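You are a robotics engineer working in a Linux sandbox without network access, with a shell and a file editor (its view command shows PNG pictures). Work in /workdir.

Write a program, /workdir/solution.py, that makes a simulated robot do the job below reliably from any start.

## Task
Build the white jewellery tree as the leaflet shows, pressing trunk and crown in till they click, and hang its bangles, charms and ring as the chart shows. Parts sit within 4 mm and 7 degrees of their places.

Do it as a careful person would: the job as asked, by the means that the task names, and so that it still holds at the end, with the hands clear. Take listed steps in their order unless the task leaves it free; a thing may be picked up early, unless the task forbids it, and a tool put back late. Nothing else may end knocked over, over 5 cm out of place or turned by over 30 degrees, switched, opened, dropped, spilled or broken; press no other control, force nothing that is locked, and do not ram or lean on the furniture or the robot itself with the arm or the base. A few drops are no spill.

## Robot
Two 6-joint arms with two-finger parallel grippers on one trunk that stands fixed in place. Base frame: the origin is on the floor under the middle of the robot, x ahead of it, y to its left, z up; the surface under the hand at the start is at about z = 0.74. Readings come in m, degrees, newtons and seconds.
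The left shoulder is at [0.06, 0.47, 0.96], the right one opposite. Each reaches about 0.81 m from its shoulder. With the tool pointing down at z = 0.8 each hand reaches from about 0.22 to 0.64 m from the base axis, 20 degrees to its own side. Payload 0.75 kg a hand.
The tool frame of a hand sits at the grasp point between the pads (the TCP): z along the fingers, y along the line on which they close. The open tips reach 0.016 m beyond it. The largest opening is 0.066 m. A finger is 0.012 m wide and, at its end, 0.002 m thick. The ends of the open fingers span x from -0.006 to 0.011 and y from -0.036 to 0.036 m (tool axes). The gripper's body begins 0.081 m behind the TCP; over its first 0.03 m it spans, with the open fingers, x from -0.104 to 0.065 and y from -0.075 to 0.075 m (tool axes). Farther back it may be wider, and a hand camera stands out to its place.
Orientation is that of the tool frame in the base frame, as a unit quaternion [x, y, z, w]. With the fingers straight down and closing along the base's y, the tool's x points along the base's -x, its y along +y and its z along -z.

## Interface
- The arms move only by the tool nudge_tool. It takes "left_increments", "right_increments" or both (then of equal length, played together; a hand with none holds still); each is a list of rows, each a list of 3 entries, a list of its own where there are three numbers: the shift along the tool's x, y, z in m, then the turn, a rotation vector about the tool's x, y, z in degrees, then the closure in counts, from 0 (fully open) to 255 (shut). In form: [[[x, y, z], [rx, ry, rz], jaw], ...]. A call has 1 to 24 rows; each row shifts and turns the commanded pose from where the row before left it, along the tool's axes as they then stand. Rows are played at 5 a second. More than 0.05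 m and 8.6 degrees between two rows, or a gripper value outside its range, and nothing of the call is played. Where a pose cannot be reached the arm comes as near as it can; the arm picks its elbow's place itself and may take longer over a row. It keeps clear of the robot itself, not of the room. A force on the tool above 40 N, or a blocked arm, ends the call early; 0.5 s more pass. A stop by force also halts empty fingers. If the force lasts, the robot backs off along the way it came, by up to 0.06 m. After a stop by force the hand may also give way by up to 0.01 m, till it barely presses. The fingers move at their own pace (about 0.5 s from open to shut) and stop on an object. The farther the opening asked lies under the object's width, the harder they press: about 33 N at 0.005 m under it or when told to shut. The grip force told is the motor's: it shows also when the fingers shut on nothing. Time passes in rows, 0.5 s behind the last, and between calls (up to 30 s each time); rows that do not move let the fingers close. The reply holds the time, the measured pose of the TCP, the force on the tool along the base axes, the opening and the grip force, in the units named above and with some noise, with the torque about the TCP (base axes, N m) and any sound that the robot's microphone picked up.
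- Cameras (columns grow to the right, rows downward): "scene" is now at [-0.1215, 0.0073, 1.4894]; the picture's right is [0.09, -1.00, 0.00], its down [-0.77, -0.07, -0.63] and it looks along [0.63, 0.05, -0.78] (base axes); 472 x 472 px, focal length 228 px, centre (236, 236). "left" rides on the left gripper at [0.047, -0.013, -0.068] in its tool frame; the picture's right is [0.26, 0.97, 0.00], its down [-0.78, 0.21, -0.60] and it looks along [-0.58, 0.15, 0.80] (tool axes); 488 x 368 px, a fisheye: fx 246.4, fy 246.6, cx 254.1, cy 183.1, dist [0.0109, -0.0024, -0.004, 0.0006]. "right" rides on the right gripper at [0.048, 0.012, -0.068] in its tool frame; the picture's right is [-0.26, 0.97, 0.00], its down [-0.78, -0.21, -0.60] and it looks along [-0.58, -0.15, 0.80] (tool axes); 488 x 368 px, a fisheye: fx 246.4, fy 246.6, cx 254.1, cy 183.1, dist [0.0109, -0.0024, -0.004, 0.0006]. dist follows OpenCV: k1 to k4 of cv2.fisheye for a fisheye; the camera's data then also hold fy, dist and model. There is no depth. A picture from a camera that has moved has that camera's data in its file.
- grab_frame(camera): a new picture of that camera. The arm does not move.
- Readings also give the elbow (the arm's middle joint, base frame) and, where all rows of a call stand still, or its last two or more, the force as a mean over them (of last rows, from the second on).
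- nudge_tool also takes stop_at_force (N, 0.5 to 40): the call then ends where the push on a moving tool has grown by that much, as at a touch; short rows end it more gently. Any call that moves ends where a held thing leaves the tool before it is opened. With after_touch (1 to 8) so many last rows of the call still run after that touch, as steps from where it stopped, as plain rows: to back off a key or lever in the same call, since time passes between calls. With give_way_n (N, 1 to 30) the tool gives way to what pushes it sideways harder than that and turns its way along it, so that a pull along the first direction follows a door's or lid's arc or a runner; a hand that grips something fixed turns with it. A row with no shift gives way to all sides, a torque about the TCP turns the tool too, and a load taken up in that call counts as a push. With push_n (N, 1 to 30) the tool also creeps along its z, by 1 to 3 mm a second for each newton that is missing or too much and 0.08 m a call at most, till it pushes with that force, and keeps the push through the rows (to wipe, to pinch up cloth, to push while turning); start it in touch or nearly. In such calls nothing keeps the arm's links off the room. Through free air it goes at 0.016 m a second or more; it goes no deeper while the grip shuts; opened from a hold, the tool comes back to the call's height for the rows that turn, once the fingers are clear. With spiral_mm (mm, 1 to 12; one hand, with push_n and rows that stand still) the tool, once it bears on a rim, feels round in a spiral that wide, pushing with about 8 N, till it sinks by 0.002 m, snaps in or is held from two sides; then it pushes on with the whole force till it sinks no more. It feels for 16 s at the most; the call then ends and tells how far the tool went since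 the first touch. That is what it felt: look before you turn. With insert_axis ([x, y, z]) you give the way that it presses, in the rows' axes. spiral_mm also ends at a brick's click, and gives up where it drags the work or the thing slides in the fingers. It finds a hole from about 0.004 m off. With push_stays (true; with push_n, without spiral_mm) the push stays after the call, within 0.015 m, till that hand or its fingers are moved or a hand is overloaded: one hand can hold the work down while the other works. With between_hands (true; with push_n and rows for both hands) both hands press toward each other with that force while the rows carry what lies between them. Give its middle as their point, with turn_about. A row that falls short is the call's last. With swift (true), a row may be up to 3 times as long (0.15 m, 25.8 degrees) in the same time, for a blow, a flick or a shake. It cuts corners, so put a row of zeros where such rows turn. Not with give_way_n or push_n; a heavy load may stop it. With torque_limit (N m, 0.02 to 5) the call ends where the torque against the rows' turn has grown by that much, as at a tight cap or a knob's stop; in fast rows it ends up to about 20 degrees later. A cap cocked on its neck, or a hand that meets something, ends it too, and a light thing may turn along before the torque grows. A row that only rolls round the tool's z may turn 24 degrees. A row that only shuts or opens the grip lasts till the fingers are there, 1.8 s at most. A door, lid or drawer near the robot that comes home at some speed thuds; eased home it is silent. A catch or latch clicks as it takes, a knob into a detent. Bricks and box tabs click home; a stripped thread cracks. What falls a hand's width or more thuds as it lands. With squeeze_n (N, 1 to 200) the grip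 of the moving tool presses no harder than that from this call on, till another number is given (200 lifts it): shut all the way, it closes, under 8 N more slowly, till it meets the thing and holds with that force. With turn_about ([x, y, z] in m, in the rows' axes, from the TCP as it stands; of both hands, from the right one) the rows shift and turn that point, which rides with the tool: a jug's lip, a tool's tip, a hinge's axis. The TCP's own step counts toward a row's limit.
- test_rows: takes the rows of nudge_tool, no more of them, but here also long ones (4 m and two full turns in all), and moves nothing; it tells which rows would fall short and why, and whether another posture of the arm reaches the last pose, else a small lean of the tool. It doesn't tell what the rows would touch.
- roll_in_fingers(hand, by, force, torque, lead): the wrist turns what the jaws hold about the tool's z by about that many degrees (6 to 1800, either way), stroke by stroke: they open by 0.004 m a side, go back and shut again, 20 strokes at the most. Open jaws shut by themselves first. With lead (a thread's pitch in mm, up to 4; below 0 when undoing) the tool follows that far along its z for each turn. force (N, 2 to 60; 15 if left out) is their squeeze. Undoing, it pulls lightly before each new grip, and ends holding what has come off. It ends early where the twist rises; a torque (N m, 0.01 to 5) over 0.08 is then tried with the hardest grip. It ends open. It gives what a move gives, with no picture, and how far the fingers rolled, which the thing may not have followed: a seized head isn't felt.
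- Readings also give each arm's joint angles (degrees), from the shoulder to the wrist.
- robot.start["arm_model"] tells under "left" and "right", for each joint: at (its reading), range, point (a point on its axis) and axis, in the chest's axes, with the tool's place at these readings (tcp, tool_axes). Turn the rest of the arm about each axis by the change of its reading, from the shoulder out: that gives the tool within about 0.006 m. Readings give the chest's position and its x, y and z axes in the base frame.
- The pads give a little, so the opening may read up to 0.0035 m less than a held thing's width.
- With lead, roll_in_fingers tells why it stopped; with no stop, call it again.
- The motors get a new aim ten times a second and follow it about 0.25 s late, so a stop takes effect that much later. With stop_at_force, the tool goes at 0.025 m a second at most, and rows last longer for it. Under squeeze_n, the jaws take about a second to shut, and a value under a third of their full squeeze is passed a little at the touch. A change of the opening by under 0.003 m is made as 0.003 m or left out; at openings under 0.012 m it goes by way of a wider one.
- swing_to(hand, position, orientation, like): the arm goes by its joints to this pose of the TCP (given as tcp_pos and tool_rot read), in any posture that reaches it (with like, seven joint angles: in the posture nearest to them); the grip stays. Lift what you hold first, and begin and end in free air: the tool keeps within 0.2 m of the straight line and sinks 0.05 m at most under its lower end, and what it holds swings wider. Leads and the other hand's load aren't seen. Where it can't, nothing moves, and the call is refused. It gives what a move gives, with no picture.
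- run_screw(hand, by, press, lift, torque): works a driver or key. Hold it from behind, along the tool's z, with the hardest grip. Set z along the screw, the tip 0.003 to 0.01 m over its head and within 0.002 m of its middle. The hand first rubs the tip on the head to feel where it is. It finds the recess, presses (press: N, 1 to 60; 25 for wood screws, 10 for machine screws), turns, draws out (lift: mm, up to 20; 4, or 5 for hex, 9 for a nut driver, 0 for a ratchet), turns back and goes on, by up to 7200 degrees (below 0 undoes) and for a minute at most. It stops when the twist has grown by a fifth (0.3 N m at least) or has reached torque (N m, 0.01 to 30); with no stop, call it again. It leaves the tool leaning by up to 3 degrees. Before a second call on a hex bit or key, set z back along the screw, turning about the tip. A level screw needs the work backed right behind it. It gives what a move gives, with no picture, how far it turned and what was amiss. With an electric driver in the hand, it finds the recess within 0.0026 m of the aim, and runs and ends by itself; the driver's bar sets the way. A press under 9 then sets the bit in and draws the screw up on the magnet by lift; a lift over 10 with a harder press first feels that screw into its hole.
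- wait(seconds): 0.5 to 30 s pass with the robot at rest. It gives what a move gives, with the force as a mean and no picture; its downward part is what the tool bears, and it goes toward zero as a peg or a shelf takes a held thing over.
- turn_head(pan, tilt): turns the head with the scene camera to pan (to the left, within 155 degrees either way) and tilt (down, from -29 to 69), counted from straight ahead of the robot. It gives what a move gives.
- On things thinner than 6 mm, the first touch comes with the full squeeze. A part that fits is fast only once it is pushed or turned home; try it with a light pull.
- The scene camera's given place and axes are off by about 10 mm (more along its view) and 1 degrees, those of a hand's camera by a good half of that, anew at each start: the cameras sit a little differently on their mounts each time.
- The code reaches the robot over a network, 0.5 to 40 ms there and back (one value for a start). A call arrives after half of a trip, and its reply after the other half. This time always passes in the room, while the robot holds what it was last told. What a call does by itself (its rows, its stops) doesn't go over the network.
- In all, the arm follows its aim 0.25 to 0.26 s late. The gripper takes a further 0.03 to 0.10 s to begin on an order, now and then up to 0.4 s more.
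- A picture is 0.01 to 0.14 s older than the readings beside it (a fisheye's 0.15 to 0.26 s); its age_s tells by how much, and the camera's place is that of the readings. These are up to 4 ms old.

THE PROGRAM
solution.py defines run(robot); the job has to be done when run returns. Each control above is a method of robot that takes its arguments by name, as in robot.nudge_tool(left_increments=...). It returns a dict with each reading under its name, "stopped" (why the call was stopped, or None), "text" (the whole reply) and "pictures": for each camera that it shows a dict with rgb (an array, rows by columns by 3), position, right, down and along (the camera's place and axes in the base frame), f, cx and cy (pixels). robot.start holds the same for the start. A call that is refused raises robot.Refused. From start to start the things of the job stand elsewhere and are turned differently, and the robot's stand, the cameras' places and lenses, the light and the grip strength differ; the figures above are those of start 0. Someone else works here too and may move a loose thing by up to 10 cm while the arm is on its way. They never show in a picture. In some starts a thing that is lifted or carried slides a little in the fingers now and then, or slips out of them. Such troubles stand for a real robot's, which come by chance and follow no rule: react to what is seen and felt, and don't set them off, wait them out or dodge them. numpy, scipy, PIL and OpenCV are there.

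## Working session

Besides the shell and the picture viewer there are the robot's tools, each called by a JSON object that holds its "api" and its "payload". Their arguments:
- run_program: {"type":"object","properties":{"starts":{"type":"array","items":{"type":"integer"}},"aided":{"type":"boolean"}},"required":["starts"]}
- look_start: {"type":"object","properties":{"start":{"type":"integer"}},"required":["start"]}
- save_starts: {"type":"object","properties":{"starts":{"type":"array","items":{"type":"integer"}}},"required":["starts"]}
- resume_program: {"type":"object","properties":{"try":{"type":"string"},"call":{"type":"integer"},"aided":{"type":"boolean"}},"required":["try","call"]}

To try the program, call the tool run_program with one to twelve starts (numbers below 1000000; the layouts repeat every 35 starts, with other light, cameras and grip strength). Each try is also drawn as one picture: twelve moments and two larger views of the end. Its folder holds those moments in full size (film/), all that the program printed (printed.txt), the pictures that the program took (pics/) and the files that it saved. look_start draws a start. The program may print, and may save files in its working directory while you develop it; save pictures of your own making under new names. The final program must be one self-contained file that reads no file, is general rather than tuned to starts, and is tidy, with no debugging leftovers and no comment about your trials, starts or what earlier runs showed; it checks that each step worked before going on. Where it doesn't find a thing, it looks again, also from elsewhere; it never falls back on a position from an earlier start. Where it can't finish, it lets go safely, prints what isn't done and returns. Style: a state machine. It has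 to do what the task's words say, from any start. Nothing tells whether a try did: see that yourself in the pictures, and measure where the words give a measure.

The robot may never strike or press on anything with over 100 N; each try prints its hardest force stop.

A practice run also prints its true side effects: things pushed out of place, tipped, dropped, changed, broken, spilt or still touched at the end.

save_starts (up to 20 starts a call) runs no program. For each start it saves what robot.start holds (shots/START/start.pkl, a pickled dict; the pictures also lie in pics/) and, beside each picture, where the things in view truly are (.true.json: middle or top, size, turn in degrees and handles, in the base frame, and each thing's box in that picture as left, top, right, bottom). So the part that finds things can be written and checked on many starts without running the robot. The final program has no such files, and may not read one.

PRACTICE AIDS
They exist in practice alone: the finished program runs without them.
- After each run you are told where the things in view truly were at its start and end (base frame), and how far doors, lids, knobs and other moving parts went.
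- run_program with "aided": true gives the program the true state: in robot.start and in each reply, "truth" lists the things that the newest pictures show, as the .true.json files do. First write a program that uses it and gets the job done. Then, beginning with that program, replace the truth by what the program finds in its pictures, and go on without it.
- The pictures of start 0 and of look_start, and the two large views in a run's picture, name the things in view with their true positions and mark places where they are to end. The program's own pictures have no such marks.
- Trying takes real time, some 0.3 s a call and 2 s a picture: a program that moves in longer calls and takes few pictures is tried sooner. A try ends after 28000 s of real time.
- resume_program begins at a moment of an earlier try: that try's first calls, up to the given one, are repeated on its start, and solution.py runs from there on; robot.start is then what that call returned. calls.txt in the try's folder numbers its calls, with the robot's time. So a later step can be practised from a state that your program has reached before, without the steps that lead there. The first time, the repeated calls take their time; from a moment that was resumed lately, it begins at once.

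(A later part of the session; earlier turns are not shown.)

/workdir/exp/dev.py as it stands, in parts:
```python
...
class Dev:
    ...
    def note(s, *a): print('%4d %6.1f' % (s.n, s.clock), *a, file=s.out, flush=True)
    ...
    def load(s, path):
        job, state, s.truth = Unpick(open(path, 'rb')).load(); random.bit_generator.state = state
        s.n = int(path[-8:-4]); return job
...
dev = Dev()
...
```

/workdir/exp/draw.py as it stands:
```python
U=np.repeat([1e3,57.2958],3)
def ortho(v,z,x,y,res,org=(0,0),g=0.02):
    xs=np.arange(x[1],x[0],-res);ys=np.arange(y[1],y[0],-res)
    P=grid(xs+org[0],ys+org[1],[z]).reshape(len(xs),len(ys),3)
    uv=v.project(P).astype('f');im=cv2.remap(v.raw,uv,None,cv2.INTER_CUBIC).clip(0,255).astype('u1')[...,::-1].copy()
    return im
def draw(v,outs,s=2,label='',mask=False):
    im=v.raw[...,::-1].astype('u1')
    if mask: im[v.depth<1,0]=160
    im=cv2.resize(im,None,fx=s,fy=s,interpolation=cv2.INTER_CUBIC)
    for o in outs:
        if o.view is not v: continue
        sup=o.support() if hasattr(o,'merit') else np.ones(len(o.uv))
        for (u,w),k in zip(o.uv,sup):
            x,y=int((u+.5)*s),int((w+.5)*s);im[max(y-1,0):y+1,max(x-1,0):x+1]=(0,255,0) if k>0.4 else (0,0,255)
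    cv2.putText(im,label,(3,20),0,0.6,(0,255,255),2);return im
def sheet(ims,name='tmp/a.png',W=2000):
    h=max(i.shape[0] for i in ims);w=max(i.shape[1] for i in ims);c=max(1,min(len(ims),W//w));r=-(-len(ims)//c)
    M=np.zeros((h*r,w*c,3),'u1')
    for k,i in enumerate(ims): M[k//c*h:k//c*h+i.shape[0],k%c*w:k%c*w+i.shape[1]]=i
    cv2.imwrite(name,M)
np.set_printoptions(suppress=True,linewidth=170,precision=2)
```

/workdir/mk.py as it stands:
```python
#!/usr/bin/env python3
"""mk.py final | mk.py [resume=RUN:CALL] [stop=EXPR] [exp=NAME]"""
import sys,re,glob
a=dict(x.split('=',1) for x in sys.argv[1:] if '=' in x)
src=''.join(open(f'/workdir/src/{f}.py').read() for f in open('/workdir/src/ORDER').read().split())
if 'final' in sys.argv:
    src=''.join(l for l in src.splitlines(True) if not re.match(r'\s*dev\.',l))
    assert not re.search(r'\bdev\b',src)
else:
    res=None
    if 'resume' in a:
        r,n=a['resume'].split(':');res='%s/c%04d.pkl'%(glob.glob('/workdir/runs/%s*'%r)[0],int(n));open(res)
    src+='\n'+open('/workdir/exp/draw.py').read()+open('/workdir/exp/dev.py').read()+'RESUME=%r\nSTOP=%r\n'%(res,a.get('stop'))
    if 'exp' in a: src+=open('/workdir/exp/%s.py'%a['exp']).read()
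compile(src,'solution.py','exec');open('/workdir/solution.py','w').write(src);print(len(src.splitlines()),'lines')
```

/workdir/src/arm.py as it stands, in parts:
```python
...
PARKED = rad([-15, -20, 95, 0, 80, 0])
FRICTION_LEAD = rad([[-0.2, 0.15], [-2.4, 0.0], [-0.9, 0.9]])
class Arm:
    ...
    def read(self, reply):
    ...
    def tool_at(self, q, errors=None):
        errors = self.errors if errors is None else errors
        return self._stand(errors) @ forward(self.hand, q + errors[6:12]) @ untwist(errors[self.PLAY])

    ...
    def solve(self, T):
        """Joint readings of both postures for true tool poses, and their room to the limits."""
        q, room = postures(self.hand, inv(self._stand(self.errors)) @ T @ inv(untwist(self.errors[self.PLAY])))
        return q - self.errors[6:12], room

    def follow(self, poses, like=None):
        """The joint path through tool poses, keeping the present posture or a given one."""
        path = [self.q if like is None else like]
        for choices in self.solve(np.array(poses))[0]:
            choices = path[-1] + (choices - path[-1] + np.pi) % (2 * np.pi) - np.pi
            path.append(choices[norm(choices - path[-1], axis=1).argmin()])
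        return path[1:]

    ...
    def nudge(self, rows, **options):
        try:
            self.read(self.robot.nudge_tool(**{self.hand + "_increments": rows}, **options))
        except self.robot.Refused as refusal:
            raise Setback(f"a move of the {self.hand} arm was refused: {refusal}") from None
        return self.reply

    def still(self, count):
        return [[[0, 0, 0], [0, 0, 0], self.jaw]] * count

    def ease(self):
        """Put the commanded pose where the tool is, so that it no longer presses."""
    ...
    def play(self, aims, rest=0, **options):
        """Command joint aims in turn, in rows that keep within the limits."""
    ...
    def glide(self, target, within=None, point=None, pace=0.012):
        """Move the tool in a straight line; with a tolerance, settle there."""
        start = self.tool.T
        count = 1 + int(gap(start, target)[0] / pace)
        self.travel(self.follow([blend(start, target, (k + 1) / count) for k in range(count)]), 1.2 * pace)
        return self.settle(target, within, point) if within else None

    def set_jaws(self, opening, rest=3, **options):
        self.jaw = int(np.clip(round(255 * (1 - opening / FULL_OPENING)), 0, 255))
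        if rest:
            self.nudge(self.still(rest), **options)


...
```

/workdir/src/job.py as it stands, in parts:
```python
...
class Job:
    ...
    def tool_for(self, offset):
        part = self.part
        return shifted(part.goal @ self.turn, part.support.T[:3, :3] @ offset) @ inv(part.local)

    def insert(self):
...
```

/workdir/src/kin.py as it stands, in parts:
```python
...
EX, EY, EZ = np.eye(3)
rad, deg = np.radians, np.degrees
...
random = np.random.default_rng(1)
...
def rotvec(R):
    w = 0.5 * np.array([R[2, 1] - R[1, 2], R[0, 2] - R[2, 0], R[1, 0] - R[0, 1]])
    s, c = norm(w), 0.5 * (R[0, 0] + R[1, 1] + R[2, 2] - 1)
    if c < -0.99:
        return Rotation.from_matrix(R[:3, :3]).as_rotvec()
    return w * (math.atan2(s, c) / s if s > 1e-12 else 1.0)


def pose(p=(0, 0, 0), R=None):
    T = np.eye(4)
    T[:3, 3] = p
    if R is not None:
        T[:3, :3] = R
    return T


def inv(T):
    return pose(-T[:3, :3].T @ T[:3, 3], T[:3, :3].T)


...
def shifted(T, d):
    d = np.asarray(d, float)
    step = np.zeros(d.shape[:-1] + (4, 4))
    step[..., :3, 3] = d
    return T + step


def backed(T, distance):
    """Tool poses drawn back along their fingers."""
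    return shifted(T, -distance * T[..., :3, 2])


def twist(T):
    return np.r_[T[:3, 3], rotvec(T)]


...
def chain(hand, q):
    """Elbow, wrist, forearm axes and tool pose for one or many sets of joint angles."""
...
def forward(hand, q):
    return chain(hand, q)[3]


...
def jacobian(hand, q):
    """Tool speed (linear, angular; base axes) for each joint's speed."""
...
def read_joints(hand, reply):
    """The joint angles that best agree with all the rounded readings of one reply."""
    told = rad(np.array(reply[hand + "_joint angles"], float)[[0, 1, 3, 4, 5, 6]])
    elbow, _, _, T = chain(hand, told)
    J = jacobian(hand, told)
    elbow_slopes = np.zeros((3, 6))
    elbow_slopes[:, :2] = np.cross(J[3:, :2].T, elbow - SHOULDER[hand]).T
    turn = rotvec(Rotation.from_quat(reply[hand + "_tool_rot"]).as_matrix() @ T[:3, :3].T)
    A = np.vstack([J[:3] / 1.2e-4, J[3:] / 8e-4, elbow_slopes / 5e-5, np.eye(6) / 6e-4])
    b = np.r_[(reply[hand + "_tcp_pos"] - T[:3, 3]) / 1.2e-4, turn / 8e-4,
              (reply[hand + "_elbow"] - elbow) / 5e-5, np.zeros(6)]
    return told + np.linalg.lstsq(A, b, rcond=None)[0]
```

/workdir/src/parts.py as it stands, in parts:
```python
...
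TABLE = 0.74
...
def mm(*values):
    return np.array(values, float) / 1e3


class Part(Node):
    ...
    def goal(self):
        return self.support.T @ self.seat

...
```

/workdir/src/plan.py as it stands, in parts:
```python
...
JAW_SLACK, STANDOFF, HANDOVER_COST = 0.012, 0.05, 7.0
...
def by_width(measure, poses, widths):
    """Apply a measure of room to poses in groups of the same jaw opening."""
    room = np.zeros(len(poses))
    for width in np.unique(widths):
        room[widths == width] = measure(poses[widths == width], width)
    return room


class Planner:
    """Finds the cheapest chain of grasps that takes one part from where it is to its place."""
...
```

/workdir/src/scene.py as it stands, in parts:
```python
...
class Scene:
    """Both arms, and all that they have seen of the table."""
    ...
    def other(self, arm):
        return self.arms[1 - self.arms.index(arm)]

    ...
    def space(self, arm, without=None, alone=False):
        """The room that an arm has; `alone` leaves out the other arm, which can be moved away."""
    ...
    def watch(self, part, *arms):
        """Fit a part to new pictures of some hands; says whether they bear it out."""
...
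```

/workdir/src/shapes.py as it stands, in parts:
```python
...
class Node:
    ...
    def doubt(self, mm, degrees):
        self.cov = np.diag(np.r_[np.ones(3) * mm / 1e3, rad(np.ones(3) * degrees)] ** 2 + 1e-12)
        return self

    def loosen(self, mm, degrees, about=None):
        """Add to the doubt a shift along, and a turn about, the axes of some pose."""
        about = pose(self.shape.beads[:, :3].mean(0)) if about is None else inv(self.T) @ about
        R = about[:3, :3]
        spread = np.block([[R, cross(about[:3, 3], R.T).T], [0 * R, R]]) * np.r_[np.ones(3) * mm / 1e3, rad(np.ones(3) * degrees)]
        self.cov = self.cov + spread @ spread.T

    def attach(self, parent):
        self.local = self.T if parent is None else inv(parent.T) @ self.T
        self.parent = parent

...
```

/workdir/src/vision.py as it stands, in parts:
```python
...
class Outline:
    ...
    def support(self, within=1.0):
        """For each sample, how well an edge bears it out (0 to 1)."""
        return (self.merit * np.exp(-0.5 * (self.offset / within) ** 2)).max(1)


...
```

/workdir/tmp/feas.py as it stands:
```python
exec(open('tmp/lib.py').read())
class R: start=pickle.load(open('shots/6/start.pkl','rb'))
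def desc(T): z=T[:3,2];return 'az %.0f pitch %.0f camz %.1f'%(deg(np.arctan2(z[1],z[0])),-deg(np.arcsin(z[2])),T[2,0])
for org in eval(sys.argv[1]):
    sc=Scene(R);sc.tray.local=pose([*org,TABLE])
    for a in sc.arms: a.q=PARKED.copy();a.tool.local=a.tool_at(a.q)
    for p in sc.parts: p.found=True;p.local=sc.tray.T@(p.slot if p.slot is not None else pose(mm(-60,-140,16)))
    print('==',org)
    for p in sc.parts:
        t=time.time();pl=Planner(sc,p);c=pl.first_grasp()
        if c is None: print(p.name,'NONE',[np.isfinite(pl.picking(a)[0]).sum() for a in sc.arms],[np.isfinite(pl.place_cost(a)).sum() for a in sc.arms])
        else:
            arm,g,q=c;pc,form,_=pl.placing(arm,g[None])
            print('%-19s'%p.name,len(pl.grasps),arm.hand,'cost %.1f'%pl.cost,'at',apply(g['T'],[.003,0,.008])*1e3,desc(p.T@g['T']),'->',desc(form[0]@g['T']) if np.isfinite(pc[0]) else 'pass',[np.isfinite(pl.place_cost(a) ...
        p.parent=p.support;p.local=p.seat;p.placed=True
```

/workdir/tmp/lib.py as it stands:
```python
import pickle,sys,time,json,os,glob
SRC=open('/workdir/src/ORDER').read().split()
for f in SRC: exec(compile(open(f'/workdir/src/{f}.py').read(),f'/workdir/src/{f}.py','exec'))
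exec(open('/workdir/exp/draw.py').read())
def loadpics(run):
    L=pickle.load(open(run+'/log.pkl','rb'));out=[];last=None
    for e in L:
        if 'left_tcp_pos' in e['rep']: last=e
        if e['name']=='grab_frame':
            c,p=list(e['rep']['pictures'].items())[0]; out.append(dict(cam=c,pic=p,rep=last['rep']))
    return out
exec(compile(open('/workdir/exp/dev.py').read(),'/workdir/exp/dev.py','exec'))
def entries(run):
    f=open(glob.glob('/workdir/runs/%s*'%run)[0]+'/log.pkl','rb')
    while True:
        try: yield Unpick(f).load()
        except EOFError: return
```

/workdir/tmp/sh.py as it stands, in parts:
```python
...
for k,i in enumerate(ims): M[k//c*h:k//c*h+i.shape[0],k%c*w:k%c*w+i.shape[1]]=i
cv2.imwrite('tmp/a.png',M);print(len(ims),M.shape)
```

```bash
cd /workdir; cat > tmp/t.py <<'E'
exec(open('tmp/lib.py').read())
dev.out=open('/dev/null','w')
for e in list(entries('010'))[2:48]:
    r=e['rep']
    if 'clock' in r: print(e['n'],r['right_tcp_pos'],r['right_tool_rot'],r['right_joint angles'],r['right_elbow'],r['chest position'])
E
python3 tmp/t.py
```

```text
88 [0.5564, -0.0606, 0.8966] [-0.144, 0.849, 0.063, 0.505] [47.5, 38.9, 0.0, 84.0, -90.7, 26.6, 104.1] [0.219, -0.2971, 1.1559] [0.0, -0.0, 0.96]
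89 [0.5563, -0.0608, 0.8961] [-0.145, 0.848, 0.063, 0.505] [47.5, 38.9, 0.0, 84.1, -90.7, 26.6, 104.1] [0.219, -0.2971, 1.1559] [0.0, -0.0, 0.96]
90 [0.556, -0.0611, 0.8957] [-0.145, 0.849, 0.062, 0.505] [47.5, 38.9, 0.0, 84.1, -90.7, 26.6, 104.1] [0.219, -0.2971, 1.1559] [0.0, -0.0, 0.96]
91 [0.5558, -0.0612, 0.8952] [-0.146, 0.849, 0.063, 0.505] [47.5, 39.0, 0.0, 84.1, -90.7, 26.5, 104.1] [0.219, -0.2971, 1.1559] [0.0, -0.0, 0.96]
92 [0.5557, -0.061, 0.8951] [-0.145, 0.849, 0.062, 0.504] [47.5, 39.0, 0.0, 84.2, -90.7, 26.5, 104.1] [0.219, -0.2971, 1.1559] [0.0, -0.0, 0.96]
93 [0.5556, -0.0611, 0.8947] [-0.146, 0.849, 0.062, 0.504] [47.5, 39.0, 0.0, 84.2, -90.7, 26.5, 104.1] [0.219, -0.2971, 1.1559] [0.0, -0.0, 0.96]
94 [0.5556, -0.0613, 0.8943] [-0.146, 0.849, 0.062, 0.504] [47.5, 39.0, 0.0, 84.2, -90.7, 26.5, 104.1] [0.219, -0.2971, 1.1559] [0.0, -0.0, 0.96]
95 [0.5555, -0.0614, 0.894] [-0.146, 0.849, 0.061, 0.503] [47.5, 39.0, 0.0, 84.3, -90.7, 26.5, 104.1] [0.219, -0.2971, 1.1559] [0.0, -0.0, 0.96]
96 [0.5556, -0.0615, 0.8933] [-0.146, 0.849, 0.062, 0.503] [47.5, 39.1, 0.0, 84.3, -90.7, 26.5, 104.1] [0.219, -0.2971, 1.155] [0.0, -0.0, 0.96]
97 [0.5556, -0.0616, 0.893] [-0.146, 0.849, 0.062, 0.503] [47.5, 39.1, 0.0, 84.3, -90.7, 26.5, 104.1] [0.219, -0.2971, 1.155] [0.0, -0.0, 0.96]
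98 [0.5555, -0.0616, 0.8928] [-0.146, 0.85, 0.061, 0.503] [47.5, 39.1, 0.0, 84.3, -90.7, 26.5, 104.1] [0.219, -0.2971, 1.155] [0.0, -0.0, 0.96]
99 [0.5553, -0.0618, 0.8926] [-0.147, 0.85, 0.061, 0.503] [47.5, 39.1, 0.0, 84.3, -90.7, 26.5, 104.1] [0.2189, -0.2959, 1.155] [0.0, -0.0, 0.96]
100 [0.5553, -0.0618, 0.8923] [-0.147, 0.85, 0.061, 0.503] [47.5, 39.1, 0.0, 84.3, -90.7, 26.5, 104.1] [0.2189, -0.2959, 1.155] [0.0, -0.0, 0.96]
102 [0.5553, -0.0619, 0.8922] [-0.147, 0.85, 0.061, 0.503] [47.5, 39.1, 0.0, 84.3, -90.7, 26.5, 104.1] [0.2189, -0.2959, 1.155] [0.0, -0.0, 0.96]
103 [0.5553, -0.0619, 0.8918] [-0.146, 0.85, 0.06, 0.503] [47.5, 39.1, 0.0, 84.3, -90.7, 26.5, 104.1] [0.2189, -0.2959, 1.155] [0.0, -0.0, 0.96]
104 [0.5553, -0.0619, 0.8916] [-0.147, 0.85, 0.06, 0.502] [47.5, 39.2, 0.0, 84.3, -90.7, 26.5, 104.1] [0.2189, -0.2959, 1.155] [0.0, -0.0, 0.96]
105 [0.5553, -0.0619, 0.8915] [-0.147, 0.85, 0.06, 0.502] [47.5, 39.2, 0.0, 84.4, -90.7, 26.5, 104.1] [0.2189, -0.2959, 1.155] [0.0, -0.0, 0.96]
106 [0.5553, -0.0629, 0.8917] [-0.143, 0.85, 0.06, 0.503] [47.5, 39.2, 0.0, 84.4, -90.6, 26.8, 104.4] [0.2189, -0.2959, 1.155] [0.0, -0.0, 0.96]
107 [0.555, -0.0629, 0.8912] [-0.142, 0.851, 0.06, 0.502] [47.5, 39.2, 0.0, 84.4, -90.5, 26.9, 104.4] [0.2189, -0.2959, 1.155] [0.0, -0.0, 0.96]
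108 [0.5548, -0.0628, 0.8909] [-0.142, 0.851, 0.06, 0.502] [47.6, 39.2, 0.0, 84.4, -90.5, 26.9, 104.4] [0.2189, -0.2959, 1.155] [0.0, -0.0, 0.96]
109 [0.5547, -0.0628, 0.8906] [-0.143, 0.851, 0.06, 0.501] [47.6, 39.2, 0.0, 84.4, -90.5, 26.9, 104.4] [0.2189, -0.2959, 1.155] [0.0, -0.0, 0.96]
110 [0.5545, -0.0622, 0.8907] [-0.14, 0.851, 0.061, 0.502] [47.6, 39.3, 0.0, 84.4, -90.9, 26.9, 105.1] [0.2189, -0.2959, 1.155] [0.0, -0.0, 0.96]
111 [0.5535, -0.0632, 0.8884] [-0.138, 0.854, 0.061, 0.498] [47.6, 39.3, 0.0, 84.5, -89.8, 26.9, 104.5] [0.2189, -0.2959, 1.155] [0.0, -0.0, 0.96]
112 [0.5534, -0.0632, 0.8881] [-0.139, 0.854, 0.061, 0.498] [47.6, 39.3, 0.0, 84.5, -89.8, 26.9, 104.5] [0.2189, -0.296, 1.1539] [0.0, -0.0, 0.96]
113 [0.5532, -0.0633, 0.8877] [-0.139, 0.854, 0.061, 0.498] [47.7, 39.3, 0.0, 84.6, -89.8, 26.9, 104.5] [0.2189, -0.2951, 1.1539] [0.0, -0.0, 0.96]
114 [0.552, -0.0629, 0.8861] [-0.134, 0.855, 0.06, 0.498] [47.9, 39.5, 0.0, 84.6, -89.9, 27.4, 105.1] [0.2189, -0.294, 1.1541] [0.0, -0.0, 0.96]
115 [0.5518, -0.0629, 0.8857] [-0.134, 0.855, 0.06, 0.498] [47.9, 39.5, 0.0, 84.6, -89.9, 27.4, 105.2] [0.2188, -0.294, 1.1529] [0.0, -0.0, 0.96]
116 [0.5517, -0.0628, 0.8853] [-0.134, 0.855, 0.06, 0.497] [47.9, 39.6, 0.0, 84.6, -89.9, 27.4, 105.2] [0.2188, -0.294, 1.1529] [0.0, -0.0, 0.96]
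117 [0.5515, -0.0628, 0.885] [-0.134, 0.855, 0.06, 0.497] [47.9, 39.6, 0.0, 84.6, -89.9, 27.5, 105.2] [0.2188, -0.294, 1.1529] [0.0, -0.0, 0.96]
118 [0.5509, -0.0634, 0.8836] [-0.133, 0.856, 0.059, 0.495] [47.9, 39.6, 0.0, 84.7, -89.6, 27.5, 105.2] [0.2188, -0.294, 1.1529] [0.0, -0.0, 0.96]
119 [0.5503, -0.0636, 0.8826] [-0.133, 0.858, 0.059, 0.493] [48.0, 39.6, 0.0, 84.8, -89.1, 27.5, 104.7] [0.2188, -0.294, 1.1529] [0.0, -0.0, 0.96]
120 [0.5502, -0.0636, 0.8823] [-0.133, 0.858, 0.059, 0.493] [48.0, 39.6, 0.0, 84.8, -89.1, 27.5, 104.7] [0.2188, -0.294, 1.1529] [0.0, -0.0, 0.96]
121 [0.5503, -0.0636, 0.8821] [-0.133, 0.858, 0.058, 0.493] [48.0, 39.6, 0.0, 84.8, -89.1, 27.5, 104.7] [0.2188, -0.294, 1.1529] [0.0, -0.0, 0.96]
122 [0.5504, -0.0631, 0.8824] [-0.135, 0.857, 0.058, 0.494] [48.0, 39.7, 0.0, 84.8, -89.4, 27.4, 104.7] [0.2188, -0.294, 1.1529] [0.0, -0.0, 0.96]
123 [0.5504, -0.0629, 0.8825] [-0.137, 0.856, 0.059, 0.495] [48.0, 39.7, 0.0, 84.8, -89.6, 27.4, 104.8] [0.2188, -0.294, 1.1529] [0.0, -0.0, 0.96]
124 [0.5504, -0.0629, 0.8824] [-0.137, 0.856, 0.058, 0.495] [48.0, 39.7, 0.0, 84.8, -89.6, 27.4, 104.8] [0.2188, -0.294, 1.1529] [0.0, -0.0, 0.96]
125 [0.5504, -0.0629, 0.8823] [-0.137, 0.857, 0.058, 0.494] [48.0, 39.7, 0.0, 84.8, -89.6, 27.4, 104.8] [0.2188, -0.294, 1.1529] [0.0, -0.0, 0.96]
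126 [0.5503, -0.0617, 0.8823] [-0.141, 0.856, 0.058, 0.494] [48.0, 39.7, 0.0, 84.7, -89.7, 27.1, 104.5] [0.2188, -0.294, 1.1529] [0.0, -0.0, 0.96]
127 [0.5507, -0.062, 0.8822] [-0.142, 0.856, 0.058, 0.494] [47.9, 39.7, 0.0, 84.7, -89.7, 27.1, 104.3] [0.2188, -0.294, 1.1529] [0.0, -0.0, 0.96]
128 [0.5508, -0.062, 0.8823] [-0.141, 0.856, 0.058, 0.494] [47.9, 39.7, 0.0, 84.7, -89.7, 27.1, 104.3] [0.2188, -0.294, 1.1529] [0.0, -0.0, 0.96]
129 [0.5506, -0.062, 0.8821] [-0.141, 0.856, 0.058, 0.494] [47.9, 39.7, 0.0, 84.7, -89.7, 27.0, 104.3] [0.2188, -0.294, 1.1529] [0.0, -0.0, 0.96]
130 [0.5511, -0.0618, 0.8825] [-0.146, 0.854, 0.057, 0.496] [47.9, 39.8, 0.0, 84.7, -90.1, 26.9, 104.1] [0.2188, -0.294, 1.1529] [0.0, -0.0, 0.96]
131 [0.5516, -0.0618, 0.8827] [-0.147, 0.854, 0.056, 0.496] [47.8, 39.8, 0.0, 84.6, -90.2, 26.9, 104.1] [0.2201, -0.294, 1.1531] [0.0, -0.0, 0.96]
132 [0.5518, -0.0617, 0.8828] [-0.147, 0.854, 0.056, 0.496] [47.8, 39.8, 0.0, 84.6, -90.2, 26.9, 104.1] [0.2199, -0.2941, 1.152] [0.0, -0.0, 0.96]
133 [0.5519, -0.0617, 0.8828] [-0.147, 0.854, 0.057, 0.496] [47.8, 39.8, 0.0, 84.6, -90.2, 26.9, 104.1] [0.2199, -0.2941, 1.152] [0.0, -0.0, 0.96]
```

```bash
cd /workdir; python3 - <<'E'
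s=open('src/kin.py').read()
a=s.index('    elbow, _, _, T = chain(hand, told)')
s=s[:a]+'''    T, J = forward(hand, told), jacobian(hand, told)
    turn = rotvec(Rotation.from_quat(reply[hand + "_tool_rot"]).as_matrix() @ T[:3, :3].T)
    A = np.vstack([J[:3] / 1e-4, J[3:] / 8e-4, np.eye(6) / 5e-4])
    b = np.r_[(reply[hand + "_tcp_pos"] - T[:3, 3]) / 1e-4, turn / 8e-4, np.zeros(6)]
    return told + np.linalg.lstsq(A, b, rcond=None)[0]
'''
open('src/kin.py','w').write(s)
E
cat > exp/e6.py <<'E'
def experiment(job):
    arm=job.arm;sc=job.scene
    arm.read(dev.robot.start)
    arm.glide(shifted(arm.tool.T,[0,0,.05]));arm.glide(shifted(arm.tool.T,[0,0,-.015]))
    a0=arm.aim.copy();g=np.random.default_rng(0)
    def sh(t): dev.note('%-6s'%t,'aim',deg(arm.aim-a0),'e',deg(arm.q-arm.aim))
    S=[a0+rad([.3,.1,.1,.4,.4,.4])*g.normal(size=6) for i in range(8)]
    for a in S:
        arm.play([a],rest=2);sh('nudge');arm.nudge(arm.still(2));sh(' still')
    for a in S:
        T=forward(arm.hand,a);arm.aim=a
        arm.read(dev.robot.swing_to(hand=arm.hand,position=T[:3,3].tolist(),orientation=Rotation.from_matrix(T[:3,:3]).as_quat().tolist(),like=np.insert(deg(a),2,0).tolist()));sh('swing');arm.nudge(arm.still(2));sh(' still')
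    for a in S:
        arm.play([a+rad([0,0,0,0,0,2]),a],rest=2);sh('via')
E
./mk.py resume=009_start13:86 exp=e6
```

```text
1942 lines
```

{"api": "resume_program", "payload": {"try": "009_start13", "call": 86}}

```text
start 13: the program ran to its end; ended at 160 s after 42 calls; force stops 0; side effects: jt trunk long is still touched; picture: runs/011_start13/film.png
truly, at the start (base frame, m): long bough middle [0.391, 0.231, 0.789], turned 90.0 degrees; purple resin bangle middle [0.625, -0.265, 0.783], turned 0.0 degrees; long bough middle [0.438, 0.231, 0.789], turned 90.0 degrees; teal resin bangle middle [0.625, -0.317, 0.783], turned 0.0 degrees; medium bough middle [0.485, 0.222, 0.789], turned 90.0 degrees; red resin bangle middle [0.625, -0.369, 0.783], turned 0.0 degrees; medium bough middle [0.532, 0.222, 0.789], turned 90.0 degrees; yellow resin bangle middle [0.533, -0.265, 0.783], turned 0.0 degrees; short bough middle [0.578, 0.213, 0.79], turned 90.0 degrees; blue resin bangle middle [0.533, -0.317, 0.783], turned 0.0 degrees; short bough middle [0.625, 0.213, 0.79], turned 90.0 degrees; orange resin bangle middle [0.533, -0.369, 0.783], turned 0.0 degrees; heart hoop charm middle [0.443, -0.35, 0.781], turned 0.0 degrees; square hoop charm middle [0.443, -0.395, 0.781], turned 0.0 degrees; green resin ring middle [0.632, -0.149, 0.756], turned -97.0 degrees; long trunk piece middle [0.39, 0.08, 0.804], turned -90.0 degrees
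truly, at the end (base frame, m): long bough middle [0.391, 0.231, 0.789], turned 90.0 degrees; purple resin bangle middle [0.625, -0.265, 0.783], turned 0.0 degrees; long bough middle [0.438, 0.231, 0.789], turned 90.0 degrees; teal resin bangle middle [0.625, -0.317, 0.783], turned 0.0 degrees; medium bough middle [0.485, 0.222, 0.789], turned 90.0 degrees; red resin bangle middle [0.625, -0.369, 0.783], turned 0.0 degrees; medium bough middle [0.532, 0.222, 0.789], turned 90.0 degrees; yellow resin bangle middle [0.533, -0.265, 0.783], turned 0.0 degrees; short bough middle [0.578, 0.213, 0.79], turned 90.0 degrees; short bough middle [0.625, 0.213, 0.79], turned 90.0 degrees; ring spur middle [0.683, 0.151, 0.77], turned 174.0 degrees; green resin ring middle [0.632, -0.149, 0.756], turned -97.0 degrees; long trunk piece middle [0.553, -0.053, 0.838], turned -91.0 degrees; medium trunk piece middle [0.39, -0.03, 0.797], turned -90.0 degrees; short trunk piece middle [0.39, -0.135, 0.789], turned -90.0 degrees; tree crown middle [0.4, -0.255, 0.817], turned -90.0 degrees
```

```bash
cd /workdir; cut -c1-150 runs/011*/out.txt
```

```text
  86  117.2 REPLY {'arm_model': {'left': {'at': [27.35, 10.22, 0.0, 83.46, 0.07, 87.07, 27.21], 'range': [[-175.0, 175.0], [-104.0, 70.0], [0.0, 0.0],
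  89  121.3 nudge  aim [ 0.04 -0.01  0.06  0.04 -0.21  0.14] e [-0.07 -0.54 -0.06 -0.85  0.23  0.88]
  90  122.2  still aim [ 0.04 -0.01  0.06  0.04 -0.21  0.14] e [-0.06 -0.52 -0.05 -0.84  0.22  0.88]
  91  123.3 nudge  aim [ 0.39  0.09 -0.07 -0.51 -0.25  0.02] e [-0.2  -0.63  0.12  0.32  0.07 -0.08]
  92  124.2  still aim [ 0.39  0.09 -0.07 -0.51 -0.25  0.02] e [-0.18 -0.62  0.12  0.33  0.09 -0.08]
  93  125.3 nudge  aim [-0.7  -0.02 -0.12 -0.29 -0.22 -0.13] e [ 0.09 -0.49  0.18 -0.31 -0.05  0.15]
  94  126.2  still aim [-0.7  -0.02 -0.12 -0.29 -0.22 -0.13] e [ 0.06 -0.47  0.18 -0.31 -0.11  0.15]
  95  127.3 nudge  aim [ 0.12  0.1  -0.01  0.55 -0.27  0.14] e [-0.17 -0.57  0.07  0.35  0.01 -0.62]
  96  128.3  still aim [ 0.12  0.1  -0.01  0.55 -0.27  0.14] e [-0.16 -0.56  0.08  0.36  0.01 -0.62]
  97  129.4 nudge  aim [ 0.27  0.01 -0.07 -0.37 -0.18  0.09] e [-0.18 -0.46  0.13  0.05 -0.09  0.21]
  98  130.3  still aim [ 0.27  0.01 -0.07 -0.37 -0.18  0.09] e [-0.18 -0.46  0.13  0.05 -0.09  0.22]
  99  131.4 nudge  aim [-0.3  -0.02 -0.02  0.22  0.09  0.14] e [ 0.28 -0.42  0.05  0.71  0.1  -0.6 ]
 100  132.3  still aim [-0.3  -0.02 -0.02  0.22  0.09  0.14] e [ 0.27 -0.4   0.03  0.7   0.11 -0.61]
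 101  133.4 nudge  aim [-0.2  -0.01  0.08  0.6  -0.5   0.61] e [ 0.15 -0.36 -0.05  0.09  0.35  0.01]
 102  134.3  still aim [-0.2  -0.01  0.08  0.6  -0.5   0.61] e [ 0.15 -0.34 -0.05  0.09  0.35  0.01]
 103  135.4 nudge  aim [ 0.4   0.08  0.03 -0.13  0.58  0.78] e [-0.06 -0.44  0.01  0.12  0.05  0.13]
 104  136.4  still aim [ 0.4   0.08  0.03 -0.13  0.58  0.78] e [-0.06 -0.43 -0.    0.12  0.05  0.14]
 105  137.1 swing  aim [ 0.04 -0.01  0.06  0.04 -0.21  0.14] e [ 0.24  0.39 -0.05  0.78  0.42 -0.51]
 106  138.0  still aim [ 0.04 -0.01  0.06  0.04 -0.21  0.14] e [ 0.22  0.41 -0.02  0.68  0.35 -0.41]
 107  138.7 swing  aim [ 0.39  0.09 -0.07 -0.51 -0.25  0.02] e [-0.1   0.44  0.13  0.03  0.17  0.12]
 108  139.6  still aim [ 0.39  0.09 -0.07 -0.51 -0.25  0.02] e [-0.09  0.44  0.2  -0.39  0.16  0.5 ]
 109  140.4 swing  aim [-0.7  -0.02 -0.12 -0.29 -0.22 -0.13] e [ 0.23  0.57  0.27 -0.61  0.03  0.64]
 110  141.3  still aim [-0.7  -0.02 -0.12 -0.29 -0.22 -0.13] e [ 0.21  0.58  0.29 -0.59  0.04  0.65]
 111  142.0 swing  aim [ 0.12  0.1  -0.01  0.55 -0.27  0.14] e [-0.21  0.5   0.17 -0.24 -0.05  0.28]
 112  142.9  still aim [ 0.12  0.1  -0.01  0.55 -0.27  0.14] e [-0.19  0.49  0.22 -0.06 -0.11  0.17]
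 113  143.7 swing  aim [ 0.27  0.01 -0.07 -0.37 -0.18  0.09] e [-0.19  0.6   0.27  0.8  -0.19 -0.24]
 114  144.6  still aim [ 0.27  0.01 -0.07 -0.37 -0.18  0.09] e [-0.16  0.6   0.27  0.8  -0.21 -0.34]
 115  145.3 swing  aim [-0.3  -0.02 -0.02  0.22  0.09  0.14] e [ 0.22  0.66  0.21 -0.12 -0.07 -0.02]
 116  146.2  still aim [-0.3  -0.02 -0.02  0.22  0.09  0.14] e [ 0.22  0.68  0.22 -0.12  0.03 -0.03]
 117  146.9 swing  aim [-0.2  -0.01  0.08  0.6  -0.5   0.61] e [ 0.07  0.68  0.16  0.02  0.03 -0.07]
 118  147.8  still aim [-0.2  -0.01  0.08  0.6  -0.5   0.61] e [ 0.07  0.69  0.17  0.02  0.03 -0.07]
 119  148.6 swing  aim [ 0.4   0.08  0.03 -0.13  0.58  0.78] e [-0.34  0.61  0.22  0.92 -0.56 -0.57]
 120  149.5  still aim [ 0.4   0.08  0.03 -0.13  0.58  0.78] e [-0.33  0.64  0.2   0.9  -0.56 -0.59]
 121  150.8 via    aim [ 0.04 -0.01  0.06  0.04 -0.21  0.14] e [ 0.04  0.75  0.17  0.23  0.24 -0.05]
 122  152.1 via    aim [ 0.39  0.09 -0.07 -0.51 -0.25  0.02] e [-0.16  0.64  0.33  0.21 -0.02  0.11]
 123  153.4 via    aim [-0.7  -0.02 -0.12 -0.29 -0.22 -0.13] e [ 0.11  0.77  0.35  0.48 -0.06 -0.17]
 124  154.7 via    aim [ 0.12  0.1  -0.01  0.55 -0.27  0.14] e [-0.23  0.67  0.28  0.18 -0.03 -0.1 ]
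 125  156.1 via    aim [ 0.27  0.01 -0.07 -0.37 -0.18  0.09] e [-0.09  0.76  0.38  0.04 -0.12  0.51]
 126  157.4 via    aim [-0.3  -0.02 -0.02  0.22  0.09  0.14] e [ 0.17  0.8   0.31 -0.22 -0.08  0.47]
 127  158.7 via    aim [-0.2  -0.01  0.08  0.6  -0.5   0.61] e [ 0.08  0.81  0.26 -0.48 -0.06  0.94]
 128  160.0 via    aim [ 0.4   0.08  0.03 -0.13  0.58  0.78] e [-0.22  0.75  0.32 -0.37 -0.36  0.84]
 128  160.0 end wall 45 cpu 1
```

```bash
cd /workdir
cat > tmp/z.py <<'E'
import sys,glob,cv2,numpy as np
# z.py RUN n:x,y,half ...   zoomed raw crops
d=glob.glob('runs/%s*'%sys.argv[1])[0];ims=[]
for a in sys.argv[2:]:
    n,*r=a.split(':');im=np.load(glob.glob(d+'/p*_%04d_*.npy'%int(n))[0])[...,::-1]
    if r:
        x,y,h=eval(r[0]);im=cv2.resize(cv2.getRectSubPix(im,(2*h,2*h),(x,y)),(480,480),interpolation=cv2.INTER_CUBIC)
    else: im=cv2.resize(im,(640,480),interpolation=cv2.INTER_CUBIC)
    cv2.putText(im,n,(3,20),0,.6,(0,255,255),2);ims.append(im)
w=max(i.shape[1] for i in ims);c=min(len(ims),1950//w);M=np.zeros((480*-(-len(ims)//c),w*c,3),'u1')
for k,i in enumerate(ims): M[k//c*480:k//c*480+480,k%c*w:k%c*w+i.shape[1]]=i
cv2.imwrite('tmp/a.png',M)
E
python3 tmp/z.py 009_start13 62:235,98,25 70:238,95,25 86:240,88,25
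```

```text
(no output)
```

View /workdir/tmp/a.png

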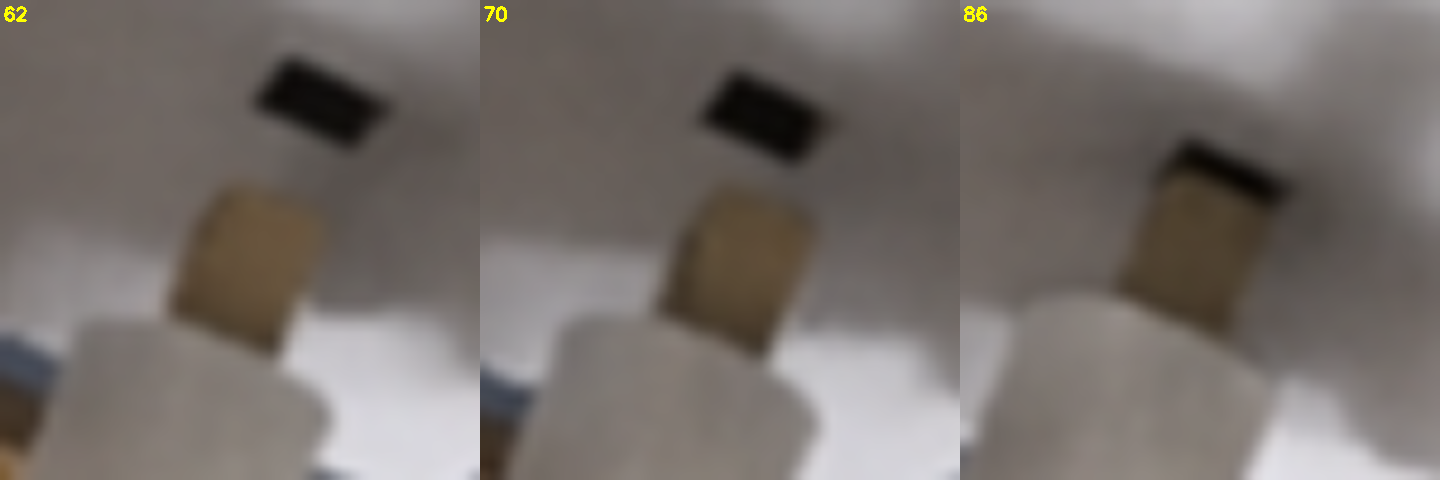

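```bash
cd /workdir; cat > exp/e7.py <<'E'
STIFF=np.array([250,190,420,60,60,20.])
def experiment(job):
    arm=job.arm;sc=job.scene;part=job.part;other=sc.other(arm)
    arm.read(dev.robot.start);arm.ease();arm.leads=FRICTION_LEAD.copy()
    def at(t=''): 
        d=twist(inv(part.goal @ job.turn) @ part.T @ pose(-part.peg * EZ));dev.note('at',t,d*U,'F',arm.reply['right_contact_force'],'lead',deg(arm.aim-arm.q),arm.opening);return d
    def see():
        part.loosen(1,(1,3,1),arm.tool.T);sc.watch(part,arm,other);at('seen')
    d=at()
    for F in (2,3,4,5,8,12,16,20,25,30,35,40):
        z=max(d[2]+part.peg-0.003,0);T=job.tool_for(z*EZ);q=arm.follow([T])[0]
        lead=jacobian(arm.hand,q)[:3].T@(-F*EZ)/STIFF
        lead[0]+=np.clip(q[0]-arm.q[0],-rad(.15),rad(.15));lead[2]+=np.clip(2*(q[2]-arm.q[2]),-rad(.8),rad(.8))
        arm.play([q+lead],rest=1);d=at(F)
        if F in (5,16): see()
        if 'click' in arm.reply['text']: dev.note(arm.reply['text'][-300:]);break
    see();arm.ease();at('eased');arm.set_jaws(0.036);at('open')
    part.attach(None);arm.held=None
    arm.glide(backed(arm.tool.T,0.05),pace=0.008);arm.nudge(arm.still(1));part.doubt(2,2);sc.watch(part,arm,other);at('final')
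E
./mk.py resume=009_start13:86 exp=e7
```

```text
1947 lines
```

{"api": "resume_program", "payload": {"try": "009_start13", "call": 86}}

```text
start 13: the program ran to its end; ended at 135 s after 25 calls; force stops 1, the hardest at 40 N; side effects: none; picture: runs/012_start13/film.png
truly, at the start (base frame, m): long bough middle [0.391, 0.231, 0.789], turned 90.0 degrees; purple resin bangle middle [0.625, -0.265, 0.783], turned 0.0 degrees; long bough middle [0.438, 0.231, 0.789], turned 90.0 degrees; teal resin bangle middle [0.625, -0.317, 0.783], turned 0.0 degrees; medium bough middle [0.485, 0.222, 0.789], turned 90.0 degrees; red resin bangle middle [0.625, -0.369, 0.783], turned 0.0 degrees; medium bough middle [0.532, 0.222, 0.789], turned 90.0 degrees; yellow resin bangle middle [0.533, -0.265, 0.783], turned 0.0 degrees; short bough middle [0.578, 0.213, 0.79], turned 90.0 degrees; blue resin bangle middle [0.533, -0.317, 0.783], turned 0.0 degrees; short bough middle [0.625, 0.213, 0.79], turned 90.0 degrees; orange resin bangle middle [0.533, -0.369, 0.783], turned 0.0 degrees; heart hoop charm middle [0.443, -0.35, 0.781], turned 0.0 degrees; square hoop charm middle [0.443, -0.395, 0.781], turned 0.0 degrees; green resin ring middle [0.632, -0.149, 0.756], turned -97.0 degrees; long trunk piece middle [0.39, 0.08, 0.804], turned -90.0 degrees
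truly, at the end (base frame, m): long bough middle [0.391, 0.231, 0.789], turned 90.0 degrees; purple resin bangle middle [0.625, -0.265, 0.783], turned 0.0 degrees; long bough middle [0.438, 0.231, 0.789], turned 90.0 degrees; teal resin bangle middle [0.625, -0.317, 0.783], turned 0.0 degrees; medium bough middle [0.485, 0.222, 0.789], turned 90.0 degrees; red resin bangle middle [0.625, -0.369, 0.783], turned 0.0 degrees; medium bough middle [0.532, 0.222, 0.789], turned 90.0 degrees; yellow resin bangle middle [0.533, -0.265, 0.783], turned 0.0 degrees; short bough middle [0.578, 0.213, 0.79], turned 90.0 degrees; short bough middle [0.625, 0.213, 0.79], turned 90.0 degrees; ring spur middle [0.683, 0.151, 0.77], turned 174.0 degrees; green resin ring middle [0.632, -0.149, 0.756], turned -97.0 degrees; long trunk piece middle [0.56, -0.049, 0.81], turned -89.0 degrees; medium trunk piece middle [0.39, -0.03, 0.797], turned -90.0 degrees; short trunk piece middle [0.39, -0.135, 0.789], turned -90.0 degrees; tree crown middle [0.4, -0.255, 0.817], turned -90.0 degrees
```

```bash
cd /workdir; grep -v "locate camera" runs/012*/out.txt | cut -c1-190
```

```text
  86  117.2 REPLY {'arm_model': {'left': {'at': [27.35, 10.22, 0.0, 83.46, 0.07, 87.07, 27.21], 'range': [[-175.0, 175.0], [-104.0, 70.0], [0.0, 0.0], [2.0, 178.0], [-175.0, 175.0], [-105.0,
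  87  118.0 at  [-1.47 -0.08 -0.19  0.01 -0.34 -0.45] F [0.4, 0.6, 3.7] lead [ 0.   -0.28  0.03  0.03  0.01 -0.19] 0.0203
  88  119.0 at 2 [ -3.27  -1.59 -13.15  -0.37   1.    -0.05] F [-6.3, -8.5, 4.8] lead [-0.12 -0.38 -0.64 -0.53  0.15  0.29] 0.0203
  89  119.9 at 3 [  0.12   0.47 -13.78   0.15   0.02   0.06] F [-0.9, -0.9, 10.2] lead [ 0.06  0.66  0.14  0.27 -0.1  -0.11] 0.0203
  90  120.8 at 4 [  0.11   0.42 -13.85   0.14   0.01   0.03] F [-0.5, -1.2, 11.9] lead [ 0.07  0.84  0.21  0.33 -0.19 -0.12] 0.0203
  91  121.7 REPLY {'heard': 'snap'}
  91  121.7 at 5 [  0.06   0.15 -14.97   0.11   0.07   0.03] F [-4.6, -4.4, 13.2] lead [ 0.08  0.92  0.27  0.49 -0.25 -0.23] 0.0203
  93  121.7 locate long trunk blur 3.3 share 0.67 w 178 True [ 0.39 -0.11  0.14 -0.06 -0.35  0.64] [0.23 0.13 0.07 0.13 0.21 0.18]
  93  121.7 at seen [  0.69   0.03 -15.03   0.05  -0.39   0.66] F [-4.6, -4.4, 13.2] lead [ 0.08  0.92  0.27  0.49 -0.25 -0.23] 0.0203
  94  123.0 at 8 [ -0.55  -0.3  -15.16  -0.21   0.37   0.23] F [-9.9, -11.8, 14.6] lead [ 0.24  1.55 -0.23 -0.39 -0.15  1.15] 0.0203
  95  123.9 at 12 [ -0.37  -0.17 -15.22  -0.06   0.34   0.08] F [-3.3, -3.3, 21.2] lead [ 0.2   2.29  1.08  0.04 -0.5   0.78] 0.0203
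  96  124.8 at 16 [ -0.59  -0.04 -15.45   0.08   0.45  -0.01] F [-1.1, -2.6, 22.7] lead [ 0.2   3.06  1.27  0.2  -0.75  0.69] 0.0203
  98  124.8 locate long trunk blur 3.3 share 0.68 w 190 True [ 1.1   0.01  0.42  0.02 -0.87  0.69] [0.19 0.12 0.06 0.12 0.19 0.18]
  98  124.8 at seen [  0.76  -0.14 -15.05   0.08  -0.48   0.65] F [-1.1, -2.6, 22.7] lead [ 0.2   3.06  1.27  0.2  -0.75  0.69] 0.0203
  99  126.0 at 20 [ -0.62   0.1  -16.08   0.1    0.56   0.06] F [-11.1, -11.1, 26.9] lead [ 0.29  3.76  0.47  0.36 -0.71  0.84] 0.0203
 100  126.9 at 25 [ -5.92  -2.65 -33.73  -0.61   1.65   0.19] F [7.6, 6.7, 22.5] lead [ 0.24  3.29  1.6   1.64 -0.8  -0.44] 0.02
 101  127.8 at 30 [ -8.2   -3.19 -38.12  -0.86   2.33   0.47] F [-0.7, -2.3, 26.5] lead [ 0.27  3.99  1.17  1.18 -0.57  0.4 ] 0.02
 102  128.7 at 35 [ -8.28  -3.08 -38.39  -0.71   2.48   0.32] F [-0.6, -5.4, 33.3] lead [ 0.35  4.93  1.53  1.19 -0.83  0.49] 0.02
 103  129.6 at 40 [ -7.98  -2.74 -38.36  -0.52   2.45   0.24] F [0.4, -2.3, 39.2] lead [ 0.37  5.87  1.95  1.84 -1.12  0.02] 0.02
 105  129.6 locate long trunk blur 2.9 share 0.18 w 184 False [-2.26 -1.17 -2.28 -0.94  1.35  0.48] [0.51 0.36 0.13 0.32 0.47 0.28]
 105  129.6 at seen [ -8.13  -2.52 -38.12  -0.42   2.52   0.31] F [0.4, -2.3, 39.2] lead [ 0.37  5.87  1.95  1.84 -1.12  0.02] 0.02
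 106  130.4 REPLY {'stopped': 'stopped (right hand): the force on the tool passed its limit at 40 N (the readings are from after the stop); the commanded pose is now the measured one', 'stop
 106  130.4 at eased [ -8.8   -1.87 -37.92  -0.42   2.57   0.35] F [-4.2, -3.3, 4.4] lead [-0.08  0.03  0.02 -0.21  0.    0.18] 0.02
 107  132.1 REPLY {'stops so far': '1, the hardest at 40 N'}
 107  132.1 at open [ -6.79  -3.87 -36.37  -0.2    2.62  -0.17] F [-0.7, -2.9, 2.1] lead [ 0.16  0.18  0.07 -0.71 -0.12  0.38] 0.0357
 108  134.2 REPLY {'stops so far': '1, the hardest at 40 N'}
 109  134.9 REPLY {'stops so far': '1, the hardest at 40 N'}
 111  134.9 locate long trunk blur 4.2 share 0.26 w 229 False [ 4.46  2.89 -4.8  -0.35 -0.54 -8.2 ] [0.4  0.32 0.15 0.24 0.37 0.33]
 111  134.9 at final [ -6.77  -3.91 -36.39  -0.2    2.61  -0.17] F [6.7, 9.1, -4.7] lead [ 0.16 -1.38  0.16  0.43 -0.06 -0.38] 0.036
 111  134.9 end wall 48 cpu 2
```

```bash
cd /workdir
cat > tmp/t.py <<'E'
exec(open('tmp/feas.py').read().split('for org')[0])
org=(.555,.05)
sc=Scene(R);sc.tray.local=pose([*org,TABLE])
for a in sc.arms: a.q=PARKED.copy();a.tool.local=a.tool_at(a.q)
for p in sc.parts: p.found=True;p.local=sc.tray.T@(p.slot if p.slot is not None else pose(mm(-60,-140,16)))
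for p in sc.parts:
    if p.name.startswith('yellow'): break
    p.parent=p.support;p.local=p.seat;p.placed=True
pl=Planner(sc,p);arm=sc.arms[0];G=pl.grasps;print(len(G),np.unique(G['width'],return_counts=True))
sp=sc.space(arm,p,alone=True)
tools=p.goal@G['T'];stops=[shifted(tools,s) for s in p.way[::-1]@p.support.T[:3,:3].T];stops+=[backed(stops[0],.05)]
q,room=arm.solve(np.array(stops));ok=(room.min(0).max(1)>0);print(ok.sum())
Rm=np.array([by_width(sp.hand_room,s,G['width']+JAW_SLACK) for s in stops]).T
for k in sorted(np.flatnonzero(ok),key=lambda k:-Rm[k].min())[:12]: print(G['width'][k],desc(tools[k]),(tools[k][:3,3]-p.goal[:3,3])*1e3,Rm[k]*1e3)
E
python3 tmp/t.py
```

```text
504 (array([0.  , 0.01]), array([264, 240]))
32
0.012 az -26 pitch 15 camz -1.0 [-34.46  16.81  13.38] [-0.04  7.42  5.97  7.39 26.69]
0.012 az -26 pitch 10 camz -1.0 [-32.07  15.64  20.1 ] [-1.72  6.25  6.27  7.11 20.81]
0.012 az -26 pitch 20 camz -0.9 [-34.96  17.05   6.07] [-1.85  8.37  3.52  7.89 30.  ]
0.012 az -26 pitch 5 camz -1.0 [-27.97  13.64  25.74] [-2.23  3.77  5.99  7.11 12.98]
0.012 az -26 pitch 5 camz -1.0 [-35.18  17.16  -4.21] [-8.97 -5.35  1.5  19.67  6.4 ]
0.012 az -26 pitch 10 camz -1.0 [-32.07  15.64 -10.9 ] [-9.3  -4.5   1.5  19.21  6.4 ]
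0.012 az -26 pitch 0 camz -1.0 [-36.4   17.75   3.  ] [-10.14  -5.57   1.5   20.94   6.4 ]
0.012 az -26 pitch 25 camz 0.9 [-28.58  13.94  23.22] [  7.37 -10.92  -6.09   5.87   7.37]
0.012 az -26 pitch 25 camz -0.9 [-33.51  16.35  -1.29] [-12.28   1.86   0.86   7.11  30.  ]
0.012 az -26 pitch -5 camz -1.0 [-35.65  17.39  10.18] [-13.11  -5.57   1.5   20.05   6.4 ]
0.012 az -26 pitch 35 camz -0.8 [-32.36  15.78  15.93] [ -6.87 -13.77 -11.22   5.87  10.07]
0.012 az -26 pitch 50 camz -0.6 [-3.42  1.67 40.21] [-10.42 -13.87   4.21  11.34  -4.23]
```

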